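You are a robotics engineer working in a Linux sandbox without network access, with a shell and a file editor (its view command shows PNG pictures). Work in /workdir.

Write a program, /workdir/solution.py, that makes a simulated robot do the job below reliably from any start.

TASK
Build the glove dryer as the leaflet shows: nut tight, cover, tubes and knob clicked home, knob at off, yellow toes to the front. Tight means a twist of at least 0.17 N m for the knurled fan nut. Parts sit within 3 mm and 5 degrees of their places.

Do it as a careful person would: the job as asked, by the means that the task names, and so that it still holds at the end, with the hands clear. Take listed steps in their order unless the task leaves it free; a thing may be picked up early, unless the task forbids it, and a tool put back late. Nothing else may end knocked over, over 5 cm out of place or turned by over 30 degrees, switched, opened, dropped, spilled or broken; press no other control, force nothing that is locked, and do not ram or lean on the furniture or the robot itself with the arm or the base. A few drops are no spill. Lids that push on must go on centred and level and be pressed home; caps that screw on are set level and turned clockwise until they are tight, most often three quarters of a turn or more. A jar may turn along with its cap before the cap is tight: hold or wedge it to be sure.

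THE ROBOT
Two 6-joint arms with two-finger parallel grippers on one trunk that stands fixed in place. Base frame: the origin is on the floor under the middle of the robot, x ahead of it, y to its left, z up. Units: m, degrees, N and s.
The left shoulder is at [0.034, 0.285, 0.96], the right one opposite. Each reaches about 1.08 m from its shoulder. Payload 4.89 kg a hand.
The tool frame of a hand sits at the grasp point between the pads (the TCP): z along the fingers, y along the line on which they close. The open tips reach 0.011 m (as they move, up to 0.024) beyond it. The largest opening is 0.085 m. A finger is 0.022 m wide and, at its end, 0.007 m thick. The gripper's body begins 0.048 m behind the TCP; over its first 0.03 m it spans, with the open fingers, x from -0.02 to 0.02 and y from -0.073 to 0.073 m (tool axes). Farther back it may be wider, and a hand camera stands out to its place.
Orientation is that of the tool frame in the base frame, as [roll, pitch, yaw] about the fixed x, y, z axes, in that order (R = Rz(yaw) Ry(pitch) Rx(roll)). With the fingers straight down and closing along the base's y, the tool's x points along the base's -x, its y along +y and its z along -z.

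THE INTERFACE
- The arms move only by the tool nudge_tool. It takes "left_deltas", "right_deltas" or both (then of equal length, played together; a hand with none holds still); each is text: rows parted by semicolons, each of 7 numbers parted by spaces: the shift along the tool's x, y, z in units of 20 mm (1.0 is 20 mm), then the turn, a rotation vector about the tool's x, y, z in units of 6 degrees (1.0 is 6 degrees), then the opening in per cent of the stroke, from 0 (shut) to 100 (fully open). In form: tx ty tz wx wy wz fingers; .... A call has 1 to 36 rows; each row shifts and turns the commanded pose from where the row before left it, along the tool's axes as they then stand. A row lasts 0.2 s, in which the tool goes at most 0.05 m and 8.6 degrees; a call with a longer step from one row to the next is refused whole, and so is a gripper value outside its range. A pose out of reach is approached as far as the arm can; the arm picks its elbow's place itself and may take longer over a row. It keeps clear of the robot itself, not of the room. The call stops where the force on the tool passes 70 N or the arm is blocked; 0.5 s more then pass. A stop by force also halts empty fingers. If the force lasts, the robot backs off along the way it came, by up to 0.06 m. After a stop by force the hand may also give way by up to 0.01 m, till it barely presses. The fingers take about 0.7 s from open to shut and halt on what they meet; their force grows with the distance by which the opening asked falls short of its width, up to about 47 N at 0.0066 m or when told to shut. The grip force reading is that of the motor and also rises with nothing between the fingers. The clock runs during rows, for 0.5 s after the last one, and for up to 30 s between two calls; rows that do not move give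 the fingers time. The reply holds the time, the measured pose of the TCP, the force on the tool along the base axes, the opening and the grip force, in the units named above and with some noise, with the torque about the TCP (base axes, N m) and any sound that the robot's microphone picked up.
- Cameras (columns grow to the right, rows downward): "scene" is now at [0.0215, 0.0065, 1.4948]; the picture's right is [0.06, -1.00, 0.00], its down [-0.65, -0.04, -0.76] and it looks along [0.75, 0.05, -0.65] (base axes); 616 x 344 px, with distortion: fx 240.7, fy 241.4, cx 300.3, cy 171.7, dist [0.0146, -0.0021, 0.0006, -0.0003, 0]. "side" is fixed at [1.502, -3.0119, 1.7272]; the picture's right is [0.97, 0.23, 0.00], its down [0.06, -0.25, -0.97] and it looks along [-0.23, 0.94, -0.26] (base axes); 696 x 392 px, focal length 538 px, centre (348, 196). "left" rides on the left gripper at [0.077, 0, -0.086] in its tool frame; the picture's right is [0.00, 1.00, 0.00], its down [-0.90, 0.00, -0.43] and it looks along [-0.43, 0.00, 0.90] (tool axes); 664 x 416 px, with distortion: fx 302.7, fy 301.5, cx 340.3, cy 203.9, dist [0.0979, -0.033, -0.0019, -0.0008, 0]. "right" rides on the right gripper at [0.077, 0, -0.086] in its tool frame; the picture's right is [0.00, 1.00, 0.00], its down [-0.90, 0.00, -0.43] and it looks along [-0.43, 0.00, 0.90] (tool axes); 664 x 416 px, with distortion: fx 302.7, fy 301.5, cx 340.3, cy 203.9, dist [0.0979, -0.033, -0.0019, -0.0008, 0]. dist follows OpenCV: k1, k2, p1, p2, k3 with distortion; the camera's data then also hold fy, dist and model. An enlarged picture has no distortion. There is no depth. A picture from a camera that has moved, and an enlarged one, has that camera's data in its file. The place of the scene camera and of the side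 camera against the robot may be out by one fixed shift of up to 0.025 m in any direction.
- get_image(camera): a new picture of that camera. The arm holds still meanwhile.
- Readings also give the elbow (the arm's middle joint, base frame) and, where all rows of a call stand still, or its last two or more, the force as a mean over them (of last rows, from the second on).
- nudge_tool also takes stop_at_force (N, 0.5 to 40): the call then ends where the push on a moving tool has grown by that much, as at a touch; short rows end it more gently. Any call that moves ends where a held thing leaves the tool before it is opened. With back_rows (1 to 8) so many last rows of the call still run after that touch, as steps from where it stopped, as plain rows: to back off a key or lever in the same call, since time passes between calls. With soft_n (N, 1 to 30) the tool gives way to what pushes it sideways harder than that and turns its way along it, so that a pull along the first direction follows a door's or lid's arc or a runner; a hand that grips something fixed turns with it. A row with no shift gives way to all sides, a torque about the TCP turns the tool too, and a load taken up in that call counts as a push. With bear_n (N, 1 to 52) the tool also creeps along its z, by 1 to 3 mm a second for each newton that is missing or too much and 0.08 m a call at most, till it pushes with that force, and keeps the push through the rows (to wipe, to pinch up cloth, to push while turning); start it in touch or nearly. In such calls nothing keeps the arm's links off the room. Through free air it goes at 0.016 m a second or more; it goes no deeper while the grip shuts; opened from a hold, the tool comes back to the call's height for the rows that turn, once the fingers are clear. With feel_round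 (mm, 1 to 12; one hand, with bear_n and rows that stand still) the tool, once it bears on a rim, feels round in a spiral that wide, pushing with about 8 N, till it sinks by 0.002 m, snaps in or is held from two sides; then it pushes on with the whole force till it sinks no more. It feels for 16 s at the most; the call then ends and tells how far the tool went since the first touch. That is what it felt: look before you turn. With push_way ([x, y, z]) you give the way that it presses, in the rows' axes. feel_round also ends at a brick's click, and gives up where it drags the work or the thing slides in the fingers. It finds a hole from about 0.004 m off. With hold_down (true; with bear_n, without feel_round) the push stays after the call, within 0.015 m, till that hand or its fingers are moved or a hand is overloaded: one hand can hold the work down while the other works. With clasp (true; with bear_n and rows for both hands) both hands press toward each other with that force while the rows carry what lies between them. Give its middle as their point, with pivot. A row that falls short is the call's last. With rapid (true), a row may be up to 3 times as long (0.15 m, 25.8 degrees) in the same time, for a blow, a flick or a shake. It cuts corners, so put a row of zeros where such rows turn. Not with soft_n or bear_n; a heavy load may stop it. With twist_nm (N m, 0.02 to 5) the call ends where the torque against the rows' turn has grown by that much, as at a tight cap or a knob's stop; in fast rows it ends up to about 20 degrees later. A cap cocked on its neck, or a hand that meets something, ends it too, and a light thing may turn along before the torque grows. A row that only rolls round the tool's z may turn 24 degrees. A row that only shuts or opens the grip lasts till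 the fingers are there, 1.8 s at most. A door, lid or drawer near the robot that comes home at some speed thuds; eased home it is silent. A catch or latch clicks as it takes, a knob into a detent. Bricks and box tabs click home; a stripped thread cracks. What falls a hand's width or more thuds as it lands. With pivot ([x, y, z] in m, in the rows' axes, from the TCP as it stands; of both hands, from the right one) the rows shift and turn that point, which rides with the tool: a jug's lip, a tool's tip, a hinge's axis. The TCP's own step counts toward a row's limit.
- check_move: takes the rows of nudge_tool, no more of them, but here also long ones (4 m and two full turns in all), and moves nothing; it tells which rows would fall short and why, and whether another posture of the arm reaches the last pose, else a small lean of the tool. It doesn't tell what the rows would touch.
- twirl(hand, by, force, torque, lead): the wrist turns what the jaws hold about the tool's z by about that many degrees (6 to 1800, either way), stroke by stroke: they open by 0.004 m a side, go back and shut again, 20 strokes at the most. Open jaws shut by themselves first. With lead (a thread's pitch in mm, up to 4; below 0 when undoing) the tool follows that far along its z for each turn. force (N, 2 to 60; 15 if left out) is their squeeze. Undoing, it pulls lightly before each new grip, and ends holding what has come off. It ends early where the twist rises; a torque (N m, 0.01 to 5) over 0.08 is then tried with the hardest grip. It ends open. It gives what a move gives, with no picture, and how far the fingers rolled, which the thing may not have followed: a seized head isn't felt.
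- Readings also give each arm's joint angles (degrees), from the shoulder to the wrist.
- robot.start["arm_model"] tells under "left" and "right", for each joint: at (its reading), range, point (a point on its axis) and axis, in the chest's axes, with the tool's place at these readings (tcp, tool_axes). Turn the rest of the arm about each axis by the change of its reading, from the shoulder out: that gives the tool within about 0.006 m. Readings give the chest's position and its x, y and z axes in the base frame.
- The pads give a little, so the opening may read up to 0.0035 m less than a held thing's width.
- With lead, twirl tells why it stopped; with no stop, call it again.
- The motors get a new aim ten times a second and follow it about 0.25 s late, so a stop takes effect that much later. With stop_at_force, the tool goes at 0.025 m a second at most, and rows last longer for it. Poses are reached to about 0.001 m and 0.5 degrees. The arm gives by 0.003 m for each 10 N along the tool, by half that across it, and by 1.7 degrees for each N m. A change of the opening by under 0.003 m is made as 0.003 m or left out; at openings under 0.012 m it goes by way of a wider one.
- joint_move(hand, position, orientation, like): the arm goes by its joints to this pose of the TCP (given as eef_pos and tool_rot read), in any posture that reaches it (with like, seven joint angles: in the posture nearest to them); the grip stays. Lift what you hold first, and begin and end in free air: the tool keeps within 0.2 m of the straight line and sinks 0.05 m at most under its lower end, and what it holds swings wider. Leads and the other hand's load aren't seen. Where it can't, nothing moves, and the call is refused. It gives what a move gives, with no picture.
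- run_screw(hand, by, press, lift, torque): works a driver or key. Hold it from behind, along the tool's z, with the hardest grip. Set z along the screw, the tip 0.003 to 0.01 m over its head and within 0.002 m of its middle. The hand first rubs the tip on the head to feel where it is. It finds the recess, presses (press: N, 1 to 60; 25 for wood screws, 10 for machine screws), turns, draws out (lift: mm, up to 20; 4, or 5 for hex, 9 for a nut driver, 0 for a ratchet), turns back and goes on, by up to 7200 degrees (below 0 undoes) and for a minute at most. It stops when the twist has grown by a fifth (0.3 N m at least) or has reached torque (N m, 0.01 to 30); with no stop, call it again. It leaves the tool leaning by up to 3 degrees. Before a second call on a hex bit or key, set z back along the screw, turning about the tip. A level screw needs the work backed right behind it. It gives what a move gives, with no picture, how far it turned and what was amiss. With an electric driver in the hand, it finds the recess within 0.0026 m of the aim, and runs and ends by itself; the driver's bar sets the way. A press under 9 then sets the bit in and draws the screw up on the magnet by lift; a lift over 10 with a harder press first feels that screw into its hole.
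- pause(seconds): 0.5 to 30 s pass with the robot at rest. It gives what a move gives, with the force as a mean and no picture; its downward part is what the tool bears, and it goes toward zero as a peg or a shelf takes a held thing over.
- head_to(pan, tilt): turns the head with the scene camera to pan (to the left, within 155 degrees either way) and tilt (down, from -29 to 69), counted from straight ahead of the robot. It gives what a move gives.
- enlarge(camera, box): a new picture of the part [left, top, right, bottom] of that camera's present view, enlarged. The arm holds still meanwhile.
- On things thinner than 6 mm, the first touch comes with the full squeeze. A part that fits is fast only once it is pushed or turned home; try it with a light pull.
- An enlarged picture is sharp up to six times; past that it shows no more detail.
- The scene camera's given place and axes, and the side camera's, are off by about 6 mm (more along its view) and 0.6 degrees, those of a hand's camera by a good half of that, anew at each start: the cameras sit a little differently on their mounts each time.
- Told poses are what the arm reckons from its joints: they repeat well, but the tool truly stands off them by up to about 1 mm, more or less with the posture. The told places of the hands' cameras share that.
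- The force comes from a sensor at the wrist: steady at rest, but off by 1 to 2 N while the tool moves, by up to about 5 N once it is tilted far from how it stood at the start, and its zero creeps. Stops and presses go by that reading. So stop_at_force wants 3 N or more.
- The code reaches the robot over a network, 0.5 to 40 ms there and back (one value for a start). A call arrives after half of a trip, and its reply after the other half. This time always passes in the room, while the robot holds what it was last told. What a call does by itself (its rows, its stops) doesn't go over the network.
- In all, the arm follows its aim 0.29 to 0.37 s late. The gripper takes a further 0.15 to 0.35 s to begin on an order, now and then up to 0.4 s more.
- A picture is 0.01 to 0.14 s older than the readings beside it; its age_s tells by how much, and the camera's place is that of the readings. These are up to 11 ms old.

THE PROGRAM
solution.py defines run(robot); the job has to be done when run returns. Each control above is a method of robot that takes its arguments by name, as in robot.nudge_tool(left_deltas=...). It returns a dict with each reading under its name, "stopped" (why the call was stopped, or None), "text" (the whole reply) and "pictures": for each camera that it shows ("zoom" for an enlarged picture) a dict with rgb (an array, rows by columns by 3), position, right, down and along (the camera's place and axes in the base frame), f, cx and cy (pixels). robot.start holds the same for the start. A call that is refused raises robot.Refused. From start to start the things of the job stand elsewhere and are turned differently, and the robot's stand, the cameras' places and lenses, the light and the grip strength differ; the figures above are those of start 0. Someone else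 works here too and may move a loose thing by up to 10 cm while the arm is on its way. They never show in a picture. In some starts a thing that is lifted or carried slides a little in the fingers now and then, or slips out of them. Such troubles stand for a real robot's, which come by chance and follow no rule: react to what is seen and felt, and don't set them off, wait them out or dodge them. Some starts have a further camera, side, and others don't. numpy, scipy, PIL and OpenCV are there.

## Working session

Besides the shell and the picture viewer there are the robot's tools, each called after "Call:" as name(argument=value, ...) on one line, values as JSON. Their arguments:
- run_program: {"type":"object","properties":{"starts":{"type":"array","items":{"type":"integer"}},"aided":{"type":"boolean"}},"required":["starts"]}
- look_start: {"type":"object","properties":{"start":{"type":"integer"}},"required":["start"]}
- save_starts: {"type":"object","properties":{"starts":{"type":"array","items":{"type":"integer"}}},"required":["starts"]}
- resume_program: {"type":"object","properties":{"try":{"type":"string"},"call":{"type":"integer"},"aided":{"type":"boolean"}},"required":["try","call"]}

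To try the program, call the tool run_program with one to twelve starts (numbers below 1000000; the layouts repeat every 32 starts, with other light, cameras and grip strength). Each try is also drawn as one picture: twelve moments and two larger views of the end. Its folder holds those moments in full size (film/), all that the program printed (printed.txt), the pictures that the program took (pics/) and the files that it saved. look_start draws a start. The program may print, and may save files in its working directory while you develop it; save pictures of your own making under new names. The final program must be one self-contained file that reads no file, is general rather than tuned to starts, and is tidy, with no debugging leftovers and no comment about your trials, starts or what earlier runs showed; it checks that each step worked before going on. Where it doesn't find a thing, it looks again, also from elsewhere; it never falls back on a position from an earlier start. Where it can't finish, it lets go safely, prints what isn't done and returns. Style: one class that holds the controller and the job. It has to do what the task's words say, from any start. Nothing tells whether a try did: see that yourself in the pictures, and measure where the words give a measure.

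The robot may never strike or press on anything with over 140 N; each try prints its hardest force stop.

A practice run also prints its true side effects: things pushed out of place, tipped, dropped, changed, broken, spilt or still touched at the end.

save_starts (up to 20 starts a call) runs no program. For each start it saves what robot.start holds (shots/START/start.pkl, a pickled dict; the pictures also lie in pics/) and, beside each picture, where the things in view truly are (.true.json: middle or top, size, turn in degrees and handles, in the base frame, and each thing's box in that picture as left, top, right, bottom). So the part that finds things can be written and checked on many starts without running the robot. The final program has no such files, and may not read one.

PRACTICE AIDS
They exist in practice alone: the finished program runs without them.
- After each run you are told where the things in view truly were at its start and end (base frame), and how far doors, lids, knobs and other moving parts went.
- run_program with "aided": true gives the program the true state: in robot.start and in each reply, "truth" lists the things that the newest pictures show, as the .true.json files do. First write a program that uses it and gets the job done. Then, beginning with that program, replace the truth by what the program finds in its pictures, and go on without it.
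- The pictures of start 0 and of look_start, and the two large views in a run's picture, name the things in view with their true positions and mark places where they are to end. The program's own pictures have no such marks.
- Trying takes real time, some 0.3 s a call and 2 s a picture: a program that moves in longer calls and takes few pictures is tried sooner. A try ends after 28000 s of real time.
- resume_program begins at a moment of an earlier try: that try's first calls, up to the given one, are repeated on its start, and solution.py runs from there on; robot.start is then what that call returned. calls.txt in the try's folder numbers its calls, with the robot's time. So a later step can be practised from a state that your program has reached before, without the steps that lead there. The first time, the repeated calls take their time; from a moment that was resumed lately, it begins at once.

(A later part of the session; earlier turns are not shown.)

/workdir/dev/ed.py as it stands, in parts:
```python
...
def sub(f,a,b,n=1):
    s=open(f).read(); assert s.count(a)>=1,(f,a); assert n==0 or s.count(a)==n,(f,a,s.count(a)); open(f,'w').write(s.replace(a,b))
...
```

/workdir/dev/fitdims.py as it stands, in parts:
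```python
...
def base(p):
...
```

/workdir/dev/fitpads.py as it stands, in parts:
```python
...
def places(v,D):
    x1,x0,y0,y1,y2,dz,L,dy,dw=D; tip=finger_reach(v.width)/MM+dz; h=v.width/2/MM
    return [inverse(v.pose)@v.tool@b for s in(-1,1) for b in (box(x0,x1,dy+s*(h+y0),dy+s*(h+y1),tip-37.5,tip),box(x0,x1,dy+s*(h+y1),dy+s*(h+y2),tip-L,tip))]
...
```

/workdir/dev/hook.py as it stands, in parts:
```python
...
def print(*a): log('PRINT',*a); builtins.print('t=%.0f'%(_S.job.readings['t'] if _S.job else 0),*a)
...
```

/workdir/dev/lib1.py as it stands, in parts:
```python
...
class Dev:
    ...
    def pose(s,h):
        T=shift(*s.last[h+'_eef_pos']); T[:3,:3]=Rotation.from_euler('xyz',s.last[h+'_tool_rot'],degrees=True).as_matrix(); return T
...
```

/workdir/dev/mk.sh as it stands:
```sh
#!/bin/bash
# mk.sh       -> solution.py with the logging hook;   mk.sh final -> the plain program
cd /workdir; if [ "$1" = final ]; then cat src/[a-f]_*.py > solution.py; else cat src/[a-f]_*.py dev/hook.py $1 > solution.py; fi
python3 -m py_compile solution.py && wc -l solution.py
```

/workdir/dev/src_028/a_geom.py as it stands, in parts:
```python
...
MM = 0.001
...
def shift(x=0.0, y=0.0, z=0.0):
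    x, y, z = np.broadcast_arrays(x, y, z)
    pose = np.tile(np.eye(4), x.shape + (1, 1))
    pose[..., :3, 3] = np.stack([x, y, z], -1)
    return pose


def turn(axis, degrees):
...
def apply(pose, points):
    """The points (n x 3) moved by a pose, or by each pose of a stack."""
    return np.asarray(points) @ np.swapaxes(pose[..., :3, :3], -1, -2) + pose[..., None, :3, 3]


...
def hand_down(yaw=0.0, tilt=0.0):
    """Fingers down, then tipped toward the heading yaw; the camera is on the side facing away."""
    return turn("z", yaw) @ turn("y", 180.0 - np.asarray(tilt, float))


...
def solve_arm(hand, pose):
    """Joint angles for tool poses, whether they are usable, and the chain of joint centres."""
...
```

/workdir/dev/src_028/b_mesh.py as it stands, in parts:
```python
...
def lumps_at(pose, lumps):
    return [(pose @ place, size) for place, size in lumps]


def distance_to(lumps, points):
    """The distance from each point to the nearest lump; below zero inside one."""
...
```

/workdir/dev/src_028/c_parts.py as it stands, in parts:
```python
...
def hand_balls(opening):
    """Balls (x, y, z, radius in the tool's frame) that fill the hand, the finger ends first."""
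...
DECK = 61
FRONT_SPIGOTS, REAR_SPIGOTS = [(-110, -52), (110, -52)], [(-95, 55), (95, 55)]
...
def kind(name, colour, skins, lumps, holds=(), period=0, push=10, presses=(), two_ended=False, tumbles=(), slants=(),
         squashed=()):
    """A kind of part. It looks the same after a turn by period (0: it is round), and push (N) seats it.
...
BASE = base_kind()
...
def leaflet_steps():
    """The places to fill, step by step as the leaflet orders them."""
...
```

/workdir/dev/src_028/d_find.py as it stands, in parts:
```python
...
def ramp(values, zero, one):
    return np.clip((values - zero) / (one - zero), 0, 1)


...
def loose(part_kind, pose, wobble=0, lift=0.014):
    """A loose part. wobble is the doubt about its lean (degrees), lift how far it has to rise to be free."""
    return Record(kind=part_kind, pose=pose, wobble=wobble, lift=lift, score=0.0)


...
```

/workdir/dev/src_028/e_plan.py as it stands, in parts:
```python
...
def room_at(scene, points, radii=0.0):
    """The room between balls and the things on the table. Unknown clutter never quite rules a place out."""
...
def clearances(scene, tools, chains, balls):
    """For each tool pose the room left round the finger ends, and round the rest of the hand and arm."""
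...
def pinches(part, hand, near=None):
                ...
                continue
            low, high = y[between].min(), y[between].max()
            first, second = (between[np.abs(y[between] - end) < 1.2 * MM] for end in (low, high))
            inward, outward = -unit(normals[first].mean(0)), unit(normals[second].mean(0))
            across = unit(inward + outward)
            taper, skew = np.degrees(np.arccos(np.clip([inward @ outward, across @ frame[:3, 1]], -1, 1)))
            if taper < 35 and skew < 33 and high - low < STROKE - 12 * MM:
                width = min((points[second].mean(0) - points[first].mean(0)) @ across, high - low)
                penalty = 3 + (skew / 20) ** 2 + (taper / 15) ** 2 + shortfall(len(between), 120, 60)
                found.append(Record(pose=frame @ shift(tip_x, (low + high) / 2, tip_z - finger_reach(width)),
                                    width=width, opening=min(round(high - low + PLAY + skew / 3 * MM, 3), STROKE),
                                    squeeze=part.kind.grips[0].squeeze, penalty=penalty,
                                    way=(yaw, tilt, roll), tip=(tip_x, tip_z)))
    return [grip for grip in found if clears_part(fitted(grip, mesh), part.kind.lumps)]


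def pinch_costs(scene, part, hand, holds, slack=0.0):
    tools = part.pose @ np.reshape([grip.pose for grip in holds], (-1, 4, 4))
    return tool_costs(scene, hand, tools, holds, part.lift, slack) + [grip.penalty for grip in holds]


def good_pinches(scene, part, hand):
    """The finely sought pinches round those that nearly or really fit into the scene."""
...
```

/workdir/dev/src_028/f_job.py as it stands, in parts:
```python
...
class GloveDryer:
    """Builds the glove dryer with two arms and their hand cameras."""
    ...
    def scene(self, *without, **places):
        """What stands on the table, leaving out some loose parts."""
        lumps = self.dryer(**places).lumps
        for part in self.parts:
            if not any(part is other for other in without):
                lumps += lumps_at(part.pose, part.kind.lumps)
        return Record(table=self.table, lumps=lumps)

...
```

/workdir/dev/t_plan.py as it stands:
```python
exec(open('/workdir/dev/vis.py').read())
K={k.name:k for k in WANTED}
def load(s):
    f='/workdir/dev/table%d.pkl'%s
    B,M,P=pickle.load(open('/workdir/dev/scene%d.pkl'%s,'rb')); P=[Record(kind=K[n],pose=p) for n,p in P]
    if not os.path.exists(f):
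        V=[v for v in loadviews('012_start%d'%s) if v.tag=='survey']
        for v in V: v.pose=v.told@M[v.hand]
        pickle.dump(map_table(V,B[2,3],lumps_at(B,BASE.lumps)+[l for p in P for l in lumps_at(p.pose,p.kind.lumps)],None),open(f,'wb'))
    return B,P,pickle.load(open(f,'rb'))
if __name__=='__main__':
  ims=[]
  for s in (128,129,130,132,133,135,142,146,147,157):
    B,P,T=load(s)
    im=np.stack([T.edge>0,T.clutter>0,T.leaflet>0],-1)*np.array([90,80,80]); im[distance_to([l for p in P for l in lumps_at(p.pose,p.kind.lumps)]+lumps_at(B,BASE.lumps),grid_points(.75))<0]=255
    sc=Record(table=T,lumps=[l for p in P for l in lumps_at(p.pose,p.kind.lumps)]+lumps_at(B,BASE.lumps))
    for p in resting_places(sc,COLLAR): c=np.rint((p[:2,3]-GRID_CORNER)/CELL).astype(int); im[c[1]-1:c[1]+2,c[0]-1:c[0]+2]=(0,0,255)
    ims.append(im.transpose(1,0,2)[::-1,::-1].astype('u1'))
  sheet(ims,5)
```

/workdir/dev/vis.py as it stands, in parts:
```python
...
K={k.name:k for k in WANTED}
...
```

```bash
cd /workdir; cat > dev/t_pinch.py <<'E'
exec(open('/workdir/dev/vis.py').read())
def state(run,k):
    d=pickle.load(open(sorted(glob.glob('/workdir/runs/%s/v/state*.pkl'%run))[k],'rb')); j=GloveDryer.__new__(GloveDryer); j.steps=leaflet_steps(); j.places=[p for st in j.steps for p in st]
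    j.base=d['base']; j.table=pickle.load(open('/workdir/runs/%s/v/%s'%(run,d['tablefile']),'rb')); j.load=None; j.built=BASE.mesh; j.cover=j.places[3]; j.slides=[np.zeros(3)]
    j.parts=[loose(K[n],p,*e) for (n,p),e in zip(d['parts'],d['extra'])]
    for p,f in zip(j.places,d['filled']): p.filled=f
    return j
def show(scene,part,hand,n=5):
    holds=good_pinches(scene,part,hand); c=pinch_costs(scene,part,hand,holds)
    for k in np.argsort(c)[:n]:
        if not np.isfinite(c[k]): break
        g=holds[k]; T=part.pose@g.pose; J,u,ch=solve_arm(hand,T[None]); f,b=clearances(scene,T[None],ch,g.balls)
        print('  cost %.1f pen %.1f w %.0f open %.0f way %s tip %s tool %s elbow %.0f body %.0f'%(c[k],g.penalty,g.width*1e3,g.opening*1e3,np.round(g.way),np.round(np.array(g.tip)*1e3),T[:3,3],J[0,2],b[0]*1e3),*['%s %.0f'%(a,getattr(g,a)) for a in('taper','skew') if hasattr(g,a)])
if __name__=='__main__':
  for run,k in (('029_start3154',1),('029_start3026',1),('029_start3095',0),('029_start3063',0)):
    j=state(run,k); part=max(j.parts,key=lambda p:p.pose[0,3]); print(run,part.kind.name,part.pose[:3,3])
    show(j.scene(part),part,'right')
    print(' no base'); show(Record(table=j.table,lumps=lumps_at(shift(0,1,0)@j.base,BASE.lumps)),part,'right',3)
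E
sed 's/way=(yaw, tilt, roll), tip=/taper=taper, skew=skew, way=(yaw, tilt, roll), tip=/' -i src/e_plan.py; python3 dev/t_pinch.py; cp dev/src_028/e_plan.py src/e_plan.py
```

```text
029_start3154 boot nozzle [ 1.1267 -0.2819  0.7399]
  cost 11.8 pen 5.6 w 64 open 85 way [ 0. 44.  9.] tip [-15. -14.] tool [ 1.1158 -0.3004  0.8034] elbow 10 body 6 taper 21 skew 16
  cost 12.5 pen 4.0 w 65 open 85 way [ 0. 44.  9.] tip [-15. -12.] tool [ 1.1173 -0.2997  0.8018] elbow 7 body 5 taper 11 skew 13
  cost 12.6 pen 6.5 w 65 open 85 way [ 7. 44.  9.] tip [-12. -12.] tool [ 1.1157 -0.3011  0.7996] elbow 10 body 9 taper 27 skew 9
  cost 12.7 pen 5.9 w 60 open 85 way [ 0. 44.  9.] tip [-12. -12.] tool [ 1.1143 -0.2994  0.8007] elbow 12 body 6 taper 19 skew 23
  cost 13.1 pen 7.8 w 62 open 85 way [ 0. 42.  9.] tip [-12. -16.] tool [ 1.113  -0.3006  0.8036] elbow 9 body 11 taper 29 skew 20
 no base
  cost 7.8 pen 4.0 w 65 open 85 way [ 0. 47.  9.] tip [-18. -12.] tool [ 1.1178 -0.3     0.8034] elbow 14 body 12 taper 11 skew 13
  cost 7.8 pen 3.8 w 64 open 85 way [ 0. 47.  9.] tip [-15. -10.] tool [ 1.117  -0.2996  0.8001] elbow 14 body 11 taper 8 skew 15
  cost 7.9 pen 3.4 w 65 open 85 way [ 0. 47.  9.] tip [-15.  -8.] tool [ 1.1186 -0.2992  0.7986] elbow 12 body 10 taper 2 skew 13
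029_start3026 boot nozzle [ 1.1277 -0.2813  0.7398]
  cost 11.8 pen 4.6 w 62 open 85 way [ 0. 44.  9.] tip [-12. -12.] tool [ 1.1156 -0.299   0.8001] elbow 10 body 6 taper 13 skew 19
  cost 13.1 pen 6.1 w 65 open 85 way [ 7. 44.  9.] tip [-12. -12.] tool [ 1.1166 -0.3005  0.7996] elbow 8 body 9 taper 25 skew 10
  cost 13.2 pen 6.1 w 64 open 85 way [ 0. 44.  9.] tip [-15. -14.] tool [ 1.1167 -0.2998  0.8032] elbow 9 body 6 taper 24 skew 16
  cost 13.3 pen 7.7 w 63 open 85 way [ 7. 44.  9.] tip [-12. -14.] tool [ 1.1149 -0.3016  0.8014] elbow 11 body 11 taper 31 skew 15
  cost 13.5 pen 4.3 w 63 open 85 way [ 0. 44.  9.] tip [-12. -10.] tool [ 1.1171 -0.2986  0.7985] elbow 7 body 4 taper 12 skew 17
 no base
  cost 8.2 pen 3.5 w 65 open 85 way [ 0. 47.  9.] tip [-15.  -8.] tool [ 1.1195 -0.2987  0.7984] elbow 10 body 10 taper 4 skew 12
  cost 8.3 pen 4.4 w 49 open 80 way [-15.  52. 202.] tip [15. -8.] tool [ 1.1154 -0.2936  0.8008] elbow 12 body 16 taper 8 skew 21
  cost 8.3 pen 4.4 w 49 open 80 way [-15.  52. 202.] tip [15. -8.] tool [ 1.1154 -0.2936  0.8008] elbow 12 body 16 taper 8 skew 21
029_start3095 boot nozzle [ 1.1084 -0.2254  0.739 ]
  cost 5.7 pen 3.6 w 55 open 79 way [  7.  39. 167.] tip [3. 2.] tool [ 1.0872 -0.2227  0.7854] elbow 18 body 20 taper 8 skew 11
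  cost 5.8 pen 3.7 w 56 open 79 way [  8.  39. 167.] tip [3. 2.] tool [ 1.0874 -0.2228  0.7852] elbow 17 body 20 taper 10 skew 10
  cost 5.9 pen 3.3 w 59 open 80 way [  8.  39. 158.] tip [6. 2.] tool [ 1.0905 -0.2217  0.787 ] elbow 14 body 22 taper 5 skew 9
  cost 5.9 pen 3.6 w 54 open 79 way [  7.  39. 167.] tip [6. 2.] tool [ 1.0891 -0.2214  0.7872] elbow 16 body 22 taper 7 skew 11
  cost 6.0 pen 3.4 w 57 open 79 way [  7.  39. 158.] tip [6. 2.] tool [ 1.0903 -0.2218  0.7873] elbow 15 body 22 taper 7 skew 10
 no base
  cost 5.2 pen 3.5 w 46 open 72 way [-7. 42. -9.] tip [-3.  4.] tool [ 1.0859 -0.221   0.7845] elbow 22 body 32 taper 5 skew 12
  cost 5.2 pen 3.5 w 46 open 72 way [-7. 42. -9.] tip [-3.  4.] tool [ 1.0859 -0.221   0.7845] elbow 22 body 32 taper 5 skew 12
  cost 5.2 pen 3.2 w 57 open 78 way [  8.  44. 167.] tip [12.  2.] tool [ 1.0917 -0.2194  0.7904] elbow 21 body 34 taper 3 skew 7
029_start3063 boot nozzle [ 1.1086 -0.2247  0.7402]
  cost 6.2 pen 3.7 w 48 open 71 way [ -7.  42. 167.] tip [12. -2.] tool [ 1.0888 -0.2179  0.7958] elbow 20 body 17 taper 10 skew 9
  cost 6.2 pen 3.6 w 48 open 72 way [ -7.  42. 167.] tip [9. 0.] tool [ 1.088  -0.2188  0.7925] elbow 20 body 15 taper 8 skew 11
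  cost 6.2 pen 3.5 w 53 open 77 way [  0.  42. 158.] tip [15.  0.] tool [ 1.0929 -0.2166  0.7959] elbow 17 body 13 taper 6 skew 10
  cost 6.3 pen 3.5 w 48 open 72 way [ -7.  42. 167.] tip [12.  0.] tool [ 1.0902 -0.218   0.7944] elbow 18 body 15 taper 7 skew 10
  cost 6.3 pen 3.9 w 51 open 73 way [ -7.  42. 158.] tip [12. -2.] tool [ 1.0895 -0.2177  0.7959] elbow 19 body 15 taper 13 skew 9
 no base
  cost 5.6 pen 3.5 w 47 open 71 way [-7. 44. -9.] tip [-12.   2.] tool [ 1.0904 -0.2181  0.7928] elbow 21 body 15 taper 6 skew 11
  cost 5.6 pen 3.5 w 46 open 71 way [-8. 44. -9.] tip [-12.   2.] tool [ 1.0904 -0.2181  0.7929] elbow 20 body 15 taper 6 skew 11
  cost 5.7 pen 3.3 w 50 open 73 way [ -7.  44. 158.] tip [15.  2.] tool [ 1.0933 -0.2168  0.795 ] elbow 18 body 17 taper 2 skew 10
```

```bash
cd /workdir; python3 - <<'E'
exec(open('dev/ed.py').read())
sub(P,'(taper / 15) ** 2','(taper / 7) ** 2')
E
cp src/e_plan.py /tmp/e.py; sed 's/way=(yaw, tilt, roll), tip=/taper=taper, skew=skew, way=(yaw, tilt, roll), tip=/' -i src/e_plan.py; python3 - <<'E'
exec(open('/workdir/dev/t_pinch.py').read().split("if __name__")[0])
for run,k in [('029_start%d'%n,1) for n in (3026,3058,3090,3122,3154,3186,3218)]+[('029_start%d'%n,0) for n in (3031,3063,3095)]:
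    j=state(run,k); part=max(j.parts,key=lambda p:p.pose[0,3]); print(run,part.kind.name,part.pose[:3,3])
    show(j.scene(part),part,'right',2)
E
cp /tmp/e.py src/e_plan.py; diff -r src dev/src_028
```

```text
029_start3026 boot nozzle [ 1.1277 -0.2813  0.7398]
  cost 14.5 pen 7.3 w 62 open 85 way [ 0. 44.  9.] tip [-12. -12.] tool [ 1.1156 -0.299   0.8001] elbow 10 body 6 taper 13 skew 19
  cost 15.7 pen 6.6 w 63 open 85 way [ 0. 44.  9.] tip [-12. -10.] tool [ 1.1171 -0.2986  0.7985] elbow 7 body 4 taper 12 skew 17
029_start3058 boot nozzle [ 1.1276 -0.2812  0.7395]
  cost 18.4 pen 11.4 w 60 open 85 way [ 0. 44.  9.] tip [-12. -12.] tool [ 1.1152 -0.2987  0.8002] elbow 11 body 6 taper 19 skew 23
  cost 19.6 pen 12.6 w 64 open 85 way [ 0. 44.  9.] tip [-15. -14.] tool [ 1.1167 -0.2997  0.8029] elbow 9 body 6 taper 21 skew 16
029_start3090 boot nozzle [ 1.1281 -0.2814  0.7402]
  cost 18.5 pen 11.4 w 60 open 85 way [ 0. 44.  9.] tip [-12. -12.] tool [ 1.1158 -0.2989  0.8009] elbow 10 body 6 taper 19 skew 23
  cost 18.5 pen 10.7 w 64 open 85 way [ 0. 44.  9.] tip [-15. -14.] tool [ 1.1173 -0.2999  0.8036] elbow 8 body 6 taper 19 skew 15
029_start3122 boot nozzle [ 1.128  -0.2817  0.7399]
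029_start3154 boot nozzle [ 1.1267 -0.2819  0.7399]
  cost 14.6 pen 6.0 w 65 open 85 way [ 0. 44.  9.] tip [-15. -12.] tool [ 1.1173 -0.2997  0.8018] elbow 7 body 5 taper 11 skew 13
  cost 18.1 pen 7.5 w 47 open 85 way [ -8.  44. 202.] tip [ 15. -12.] tool [ 1.115  -0.2976  0.805 ] elbow 7 body 3 taper 11 skew 29
029_start3186 boot nozzle [ 1.1279 -0.2816  0.7401]
  cost 14.6 pen 7.3 w 62 open 85 way [ 0. 44.  9.] tip [-12. -12.] tool [ 1.1158 -0.2993  0.8004] elbow 10 body 6 taper 13 skew 19
  cost 15.9 pen 6.6 w 63 open 85 way [ 0. 44.  9.] tip [-12. -10.] tool [ 1.1173 -0.2989  0.7988] elbow 7 body 5 taper 12 skew 17
029_start3218 boot nozzle [ 1.1272 -0.2821  0.7399]
  cost 14.3 pen 7.3 w 62 open 85 way [ 0. 44.  9.] tip [-12. -12.] tool [ 1.1152 -0.2998  0.8002] elbow 11 body 6 taper 13 skew 19
  cost 14.8 pen 6.6 w 63 open 85 way [ 0. 44.  9.] tip [-12. -10.] tool [ 1.1167 -0.2994  0.7986] elbow 8 body 4 taper 12 skew 17
029_start3031 boot nozzle [ 1.1075 -0.2258  0.7399]
  cost 6.2 pen 3.2 w 52 open 75 way [  0.  42. 167.] tip [15.  2.] tool [ 1.093  -0.2184  0.794 ] elbow 18 body 13 taper 1 skew 8
  cost 6.4 pen 3.8 w 52 open 77 way [  0.  42. 158.] tip [15.  0.] tool [ 1.0918 -0.2178  0.7957] elbow 19 body 13 taper 5 skew 11
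029_start3063 boot nozzle [ 1.1086 -0.2247  0.7402]
  cost 6.4 pen 3.4 w 50 open 73 way [ -7.  42. 158.] tip [15.  2.] tool [ 1.0941 -0.2166  0.7949] elbow 14 body 15 taper 2 skew 10
  cost 6.5 pen 3.3 w 48 open 72 way [ -7.  42. 167.] tip [12.  4.] tool [ 1.093  -0.2182  0.7915] elbow 16 body 15 taper 2 skew 10
029_start3095 boot nozzle [ 1.1084 -0.2254  0.739 ]
  cost 6.2 pen 3.5 w 48 open 71 way [ -7.  42. 167.] tip [12.  2.] tool [ 1.0912 -0.2188  0.7918] elbow 17 body 17 taper 3 skew 10
  cost 6.3 pen 3.6 w 59 open 80 way [  8.  39. 158.] tip [6. 2.] tool [ 1.0905 -0.2217  0.787 ] elbow 14 body 22 taper 5 skew 9
diff -r src/e_plan.py dev/src_028/e_plan.py
197c197
<                 penalty = 3 + (skew / 20) ** 2 + (taper / 7) ** 2 + shortfall(len(between), 120, 60)
---
>                 penalty = 3 + (skew / 20) ** 2 + (taper / 15) ** 2 + shortfall(len(between), 120, 60)
```

```bash
cd /workdir; python3 - <<'E'
exec(open('/workdir/dev/t_pinch.py').read().split("if __name__")[0])
j=state('029_start3154',1); part=max(j.parts,key=lambda p:p.pose[0,3]); sc=j.scene(part)
print('base',j.base[:3,3],'corners',apply(j.base,np.array([(x,y,61) for x in(-150,150) for y in(-100,100)])*MM)); print('spigots',apply(j.base,np.array([(x,y,91) for x,y in FRONT_SPIGOTS+REAR_SPIGOTS])*MM))
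for tilt in (44,47,50,55):
  for yaw in (0,):
    T=shift(1.119,-.299,.799)@hand_down(7.5+yaw,tilt)@turn('z',9); J,u,ch=solve_arm('right',T[None])
    fore=[s*ch[0,0]+(1-s)*ch[0,1] for s in(.2,.4,.7)]; c=np.vstack([ch[0],fore])
    print(tilt,yaw,J[0].round(0),u); print('  centres',c[1:4].round(3).tolist()); print('  dist to lumps',(distance_to(sc.lumps,c)*1e3).round(),'room_at',(room_at(sc,c,0.058)*1e3).round(),'table',((c[:,2]-sc.table.height)*1e3).round())
    b=hand_balls(.085); r=room_at(sc,apply(T,b[:,:3]),b[:,3]); print('  hand',(r.min()*1e3).round(),b[np.argmin(r)])
E
grep -n "ARM_RADIUS\|sag" -r dev/src_0*/e_plan.py | cut -c1-170 | head -20; ls dev
```

```text
base [ 0.8669 -0.1839  0.7399] corners [[ 0.7805 -0.0257  0.8009]
 [ 0.9798 -0.0433  0.8009]
 [ 0.7541 -0.3245  0.8009]
 [ 0.9533 -0.3421  0.8009]]
spigots [[ 0.8248 -0.0698  0.8309]
 [ 0.8055 -0.2889  0.8309]
 [ 0.9301 -0.0941  0.8309]
 [ 0.9134 -0.2834  0.8309]]
44 0 [ -2.  94.   0. 137.  83.   2.] [False]
  centres [[0.875, -0.452, 0.904], [0.88, -0.318, 0.904], [0.952, -0.321, 0.973]]
  dist to lumps [290.  83.  81. 148. 101. 155. 229.] room_at [205.  25.  23.  90.  43.  52.  94.] table [191. 164. 164. 233. 170. 175. 183.]
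  hand 14.0 [ 0.005   0.0485 -0.033   0.011 ]
47 0 [ -2.  89.  11. 147.  83.   2.] [ True]
  centres [[0.869, -0.453, 0.892], [0.875, -0.319, 0.892], [0.943, -0.322, 0.964]]
  dist to lumps [308.  70.  72. 138. 100. 161. 242.] room_at [205.  12.  14.  80.  42.  58.  93.] table [225. 152. 152. 224. 166. 181. 203.]
  hand 14.0 [ 0.005   0.0485 -0.033   0.011 ]
50 0 [ -2.  88.  16. 153.  82.   3.] [ True]
  centres [[0.865, -0.454, 0.879], [0.87, -0.32, 0.879], [0.935, -0.323, 0.955]]
  dist to lumps [313.  57.  63. 127.  95. 160. 244.] room_at [204.  -1.   5.  69.  35.  53.  93.] table [233. 139. 139. 215. 158. 176. 204.]
  hand 13.0 [ 0.005   0.0485 -0.033   0.011 ]
55 0 [ -3.  88.  19. 162.  82.   3.] [ True]
  centres [[0.858, -0.456, 0.857], [0.865, -0.322, 0.857], [0.922, -0.325, 0.938]]
  dist to lumps [314.  36.  54. 110.  86. 157. 242.] room_at [204. -22.  -4.  52.  17.  40.  97.] table [233. 117. 117. 198. 140. 163. 198.]
  hand 9.0 [ 0.005   0.0485 -0.033   0.011 ]
dev/src_020/e_plan.py:8:ARM_RADIUS, MOVE_COST = 0.058, 2.5
dev/src_020/e_plan.py:24:                            np.full((len(tools), 7), ARM_RADIUS)], 1)
dev/src_021/e_plan.py:8:ARM_RADIUS, MOVE_COST = 0.058, 2.5
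dev/src_021/e_plan.py:23:    # Up on the dryer the arm needs more room, as it sags when it presses a part home.
dev/src_021/e_plan.py:24:    arm = ARM_RADIUS + 0.025 * ramp(tools[:, 2, 3] - scene.table.height, 0.03, 0.07)
dev/src_022/e_plan.py:8:ARM_RADIUS, MOVE_COST = 0.058, 2.5
dev/src_022/e_plan.py:24:    # Up on the dryer the arm needs more room, as it sags when it presses a part home.
dev/src_022/e_plan.py:25:    arm = ARM_RADIUS + 0.025 * ramp(tools[:, 2, 3] - scene.table.height, 0.03, 0.07)
dev/src_026/e_plan.py:8:ARM_RADIUS, MOVE_COST = 0.058, 2.5
dev/src_026/e_plan.py:24:    # Up on the dryer the arm needs more room, as it sags when it presses a part home.
dev/src_026/e_plan.py:25:    arm = ARM_RADIUS + 0.025 * ramp(tools[:, 2, 3] - scene.table.height, 0.03, 0.07)
dev/src_028/e_plan.py:8:ARM_RADIUS, MOVE_COST = 0.058, 2.5
dev/src_028/e_plan.py:24:    # Up on the dryer the arm needs more room, as it sags when it presses a part home.
dev/src_028/e_plan.py:25:    arm = ARM_RADIUS + 0.025 * ramp(tools[:, 2, 3] - scene.table.height, 0.03, 0.07)
b_cal.py
b_close.py
b_find.py
b_job.py
b_later.py
b_map.py
b_mapsum.py
b_show.py
b_sum.py
bench
cal.pkl
e1.py
e2.py
e3.py
e4.py
e5.py
e6.py
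e7.py
e8.py
ed.py
ev.sh
falls.py
final_022.py
final_028.py
fitdims.py
fitpads.py
fitparts.py
hook.py
lg.sh
lib0.py
lib1.py
mk.sh
px.pkl
rect.py
replay.py
scene128.pkl
scene129.pkl
scene130.pkl
scene132.pkl
scene133.pkl
scene135.pkl
scene142.pkl
scene146.pkl
scene147.pkl
scene157.pkl
scores.py
seats.py
seats2.py
shape.py
sheet.py
src_020
src_021
src_022
src_026
src_028
sum.sh
t_far.py
t_find.py
t_hand.py
t_hand2.py
t_job.py
t_map.py
t_pinch.py
t_plan.py
t_prop.py
t_risk.py
t_route.py
t_see.py
t_survey.py
table128.pkl
table129.pkl
table130.pkl
table132.pkl
table133.pkl
table135.pkl
table142.pkl
table146.pkl
table147.pkl
table157.pkl
vis.py
```

```bash
cd /workdir; python3 - <<'E'
exec(open('dev/ed.py').read())
sub(P,'ramp(tools[:, 2, 3] - scene.table.height, 0.03, 0.07)','ramp((tools[:, 2, 3] - scene.table.height) / MM, DECK - 3, DECK + 14)')
E
cp src/e_plan.py /tmp/e.py; sed 's/way=(yaw, tilt, roll), tip=/taper=taper, skew=skew, way=(yaw, tilt, roll), tip=/' -i src/e_plan.py; python3 - <<'E'
exec(open('/workdir/dev/t_pinch.py').read().split("if __name__")[0])
for run,k in [('029_start%d'%n,1) for n in (3026,3058,3090,3122,3154,3186,3218)]+[('029_start3122',2)]+[('029_start%d'%n,0) for n in (3031,3063,3095)]:
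    j=state(run,k); part=max(j.parts,key=lambda p:p.pose[0,3]); print(run,part.kind.name,part.pose[:3,3])
    show(j.scene(part),part,'right',2)
E
cp /tmp/e.py src/e_plan.py; cat dev/b_job.py; ls dev/bench | head -30; grep -h next_move runs/029_start3122/log.txt | cut -c1-200
```

```text
029_start3026 boot nozzle [ 1.1277 -0.2813  0.7398]
  cost 14.1 pen 5.7 w 65 open 85 way [ 0. 47.  9.] tip [-18. -10.] tool [ 1.1201 -0.2993  0.8019] elbow 10 body 9 taper 11 skew 13
  cost 14.5 pen 7.3 w 62 open 85 way [ 0. 44.  9.] tip [-12. -12.] tool [ 1.1156 -0.299   0.8001] elbow 10 body 11 taper 13 skew 19
029_start3058 boot nozzle [ 1.1276 -0.2812  0.7395]
  cost 14.0 pen 6.0 w 65 open 85 way [ 0. 47.  9.] tip [-18. -12.] tool [ 1.1187 -0.2993  0.803 ] elbow 12 body 8 taper 11 skew 13
  cost 14.6 pen 6.2 w 64 open 85 way [ 0. 47.  9.] tip [-18. -10.] tool [ 1.1201 -0.2992  0.8017] elbow 10 body 9 taper 12 skew 13
029_start3090 boot nozzle [ 1.1281 -0.2814  0.7402]
  cost 14.1 pen 6.0 w 65 open 85 way [ 0. 47.  9.] tip [-18. -12.] tool [ 1.1192 -0.2996  0.8037] elbow 12 body 8 taper 11 skew 13
  cost 14.9 pen 6.2 w 64 open 85 way [ 0. 47.  9.] tip [-18. -10.] tool [ 1.1206 -0.2994  0.8024] elbow 9 body 9 taper 12 skew 13
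029_start3122 boot nozzle [ 1.128  -0.2817  0.7399]
029_start3154 boot nozzle [ 1.1267 -0.2819  0.7399]
  cost 13.4 pen 6.0 w 65 open 85 way [ 0. 44.  9.] tip [-15. -12.] tool [ 1.1173 -0.2997  0.8018] elbow 7 body 13 taper 11 skew 13
  cost 13.8 pen 6.0 w 65 open 85 way [ 0. 47.  9.] tip [-18. -12.] tool [ 1.1178 -0.3     0.8034] elbow 14 body 8 taper 11 skew 13
029_start3186 boot nozzle [ 1.1279 -0.2816  0.7401]
  cost 14.2 pen 5.7 w 65 open 85 way [ 0. 47.  9.] tip [-18. -10.] tool [ 1.1203 -0.2996  0.8022] elbow 10 body 9 taper 11 skew 13
  cost 14.6 pen 7.3 w 62 open 85 way [ 0. 44.  9.] tip [-12. -12.] tool [ 1.1158 -0.2993  0.8004] elbow 10 body 10 taper 13 skew 19
029_start3218 boot nozzle [ 1.1272 -0.2821  0.7399]
  cost 13.9 pen 5.7 w 65 open 85 way [ 0. 47.  9.] tip [-18. -10.] tool [ 1.1196 -0.3     0.802 ] elbow 11 body 9 taper 11 skew 13
  cost 14.3 pen 7.3 w 62 open 85 way [ 0. 44.  9.] tip [-12. -12.] tool [ 1.1152 -0.2998  0.8002] elbow 11 body 10 taper 13 skew 19
029_start3122 boot nozzle [ 1.128  -0.2817  0.7399]
  cost 14.2 pen 5.7 w 65 open 85 way [ 0. 47.  9.] tip [-18. -10.] tool [ 1.1204 -0.2997  0.8021] elbow 10 body 9 taper 11 skew 13
  cost 14.7 pen 7.3 w 62 open 85 way [ 0. 44.  9.] tip [-12. -12.] tool [ 1.1159 -0.2994  0.8002] elbow 10 body 10 taper 13 skew 19
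029_start3031 boot nozzle [ 1.1075 -0.2258  0.7399]
  cost 6.0 pen 3.2 w 52 open 75 way [  0.  42. 167.] tip [15.  2.] tool [ 1.093  -0.2184  0.794 ] elbow 18 body 14 taper 1 skew 8
  cost 6.0 pen 3.2 w 52 open 75 way [  0.  42. 167.] tip [15.  2.] tool [ 1.093  -0.2184  0.794 ] elbow 18 body 14 taper 1 skew 8
029_start3063 boot nozzle [ 1.1086 -0.2247  0.7402]
  cost 5.7 pen 3.3 w 50 open 73 way [ -7.  44. 158.] tip [15.  2.] tool [ 1.0933 -0.2168  0.795 ] elbow 18 body 17 taper 2 skew 10
  cost 6.2 pen 3.6 w 55 open 78 way [  7.  42. 167.] tip [18.  0.] tool [ 1.0949 -0.2162  0.7972] elbow 15 body 17 taper 4 skew 9
029_start3095 boot nozzle [ 1.1084 -0.2254  0.739 ]
  cost 5.5 pen 3.2 w 57 open 78 way [  8.  42. 167.] tip [12.  2.] tool [ 1.0923 -0.2191  0.7904] elbow 18 body 24 taper 2 skew 7
  cost 5.5 pen 3.2 w 57 open 78 way [  8.  42. 167.] tip [12.  2.] tool [ 1.0923 -0.2191  0.7904] elbow 18 body 24 taper 2 skew 7
# dry run of the planner on benchmark scenes: b_job.py TAG start...
exec(open('/workdir/dev/t_job.py').read().rsplit("if __name__",1)[0])
for s in sys.argv[2:]:
    d=pickle.load(open(f'/workdir/dev/bench/{s}.{sys.argv[1]}','rb')); S,B,M=pickle.load(open(f'/workdir/dev/bench/{d["run"]}.cal','rb'))
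    T=Record(height=B[2,3],**{k:d[k].astype(np.float32) for k in('edge','leaflet','clutter')})
    dry(s,B,[loose(K[c['kind']],c['pose']) for c in d['c'] if c['found']],T)
014_start129.cal
014_start132.cal
014_start133.cal
014_start142.cal
014_start147.cal
014_start157.cal
016_start129.cal
016_start131.cal
016_start133.cal
016_start134.cal
016_start142.cal
016_start157.cal
017_start136.cal
017_start137.cal
017_start138.cal
017_start145.cal
017_start149.cal
017_start150.cal
017_start151.cal
017_start154.cal
017_start155.cal
017_start159.cal
018_start135.cal
018_start139.cal
018_start140.cal
018_start141.cal
018_start143.cal
018_start144.cal
018_start146.cal
018_start150.cal
next_move([[fan <0.0000 0.0000 0.0650 l0 h0>]]) = MOVE(cartridge right <1.0219 -0.1435 0.7399 l0 h1> tool<1.0160 -0.1436 0.7883 l160 h-179> w16 -> <0.6840 0.1160 0.7399 l0 h30> tool<0.6788 0.1130 0.78
next_move([[fan <0.0000 0.0000 0.0650 l0 h0>]]) = MOVE(long tube right <0.9231 -0.4056 0.7399 l0 h-15> tool<0.9231 -0.4056 0.8671 l180 h165> w36 -> <0.7320 -0.1560 0.7399 l0 h15> tool<0.7320 -0.1560 0
next_move([[fan <0.0000 0.0000 0.0650 l0 h0>]]) = MOVE(boot nozzle right <1.1280 -0.2817 0.7399 l0 h1> tool<1.1159 -0.2994 0.8002 l136 h174> w62 -> <0.7480 0.2600 0.7399 l0 h31> tool<0.7464 0.2386 0.8
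next_move([[fan <0.0000 0.0000 0.0650 l0 h0>]]) = MOVE(fan right <0.7229 0.0732 0.7399 l0 h-30> tool<0.7229 0.0732 0.7643 l180 h150> w42 -> <0.8679 -0.1834 0.8049 l0 h10> tool<0.8679 -0.1834 0.8293 l1
```

```bash
cd /workdir; ls dev/bench/*.v3 | sed 's#.*/##; s#.v3##' | tr '\n' ' '; echo; tail -5 dev/t_job.py | cut -c1-250; awk 'length>120' src/*.py; printf 'STOP_AFTER=1\n' > /tmp/snip.py; dev/mk.sh /tmp/snip.py
```

```text
1281 1287 1289 129 1291 1298 1299 1302 1303 1306 1309 131 1315 1317 1318 132 1320 1324 1327 1328 133 1332 1336 1337 1339 134 1340 1342 1344 1346 135 1351 136 1361 1363 1367 137 1375 138 139 140 141 142 143 144 145 146 147 149 150 151 154 155 157 159 162 164 168 169 170 171 173 177 180 181 184 185 187 188 190 191 192 193 194 195 196 197 198 203 206 209 211 220 221 224 
            else: j.parts.append(loose(k,m.end))
    if len(j.slides)>1: out.append('BACK %s'%bool(best_hold(j.scene(empty=j.cover),COVER,COVER.grips,[j.base@j.cover.pose],0)))
    print(s,'moves',n,'t %.0f'%(time.process_time()-t),', '.join(out),flush=True)
if __name__=='__main__':
    for s in sys.argv[1:]: dry(s,*loadany(s))
2269 solution.py
```

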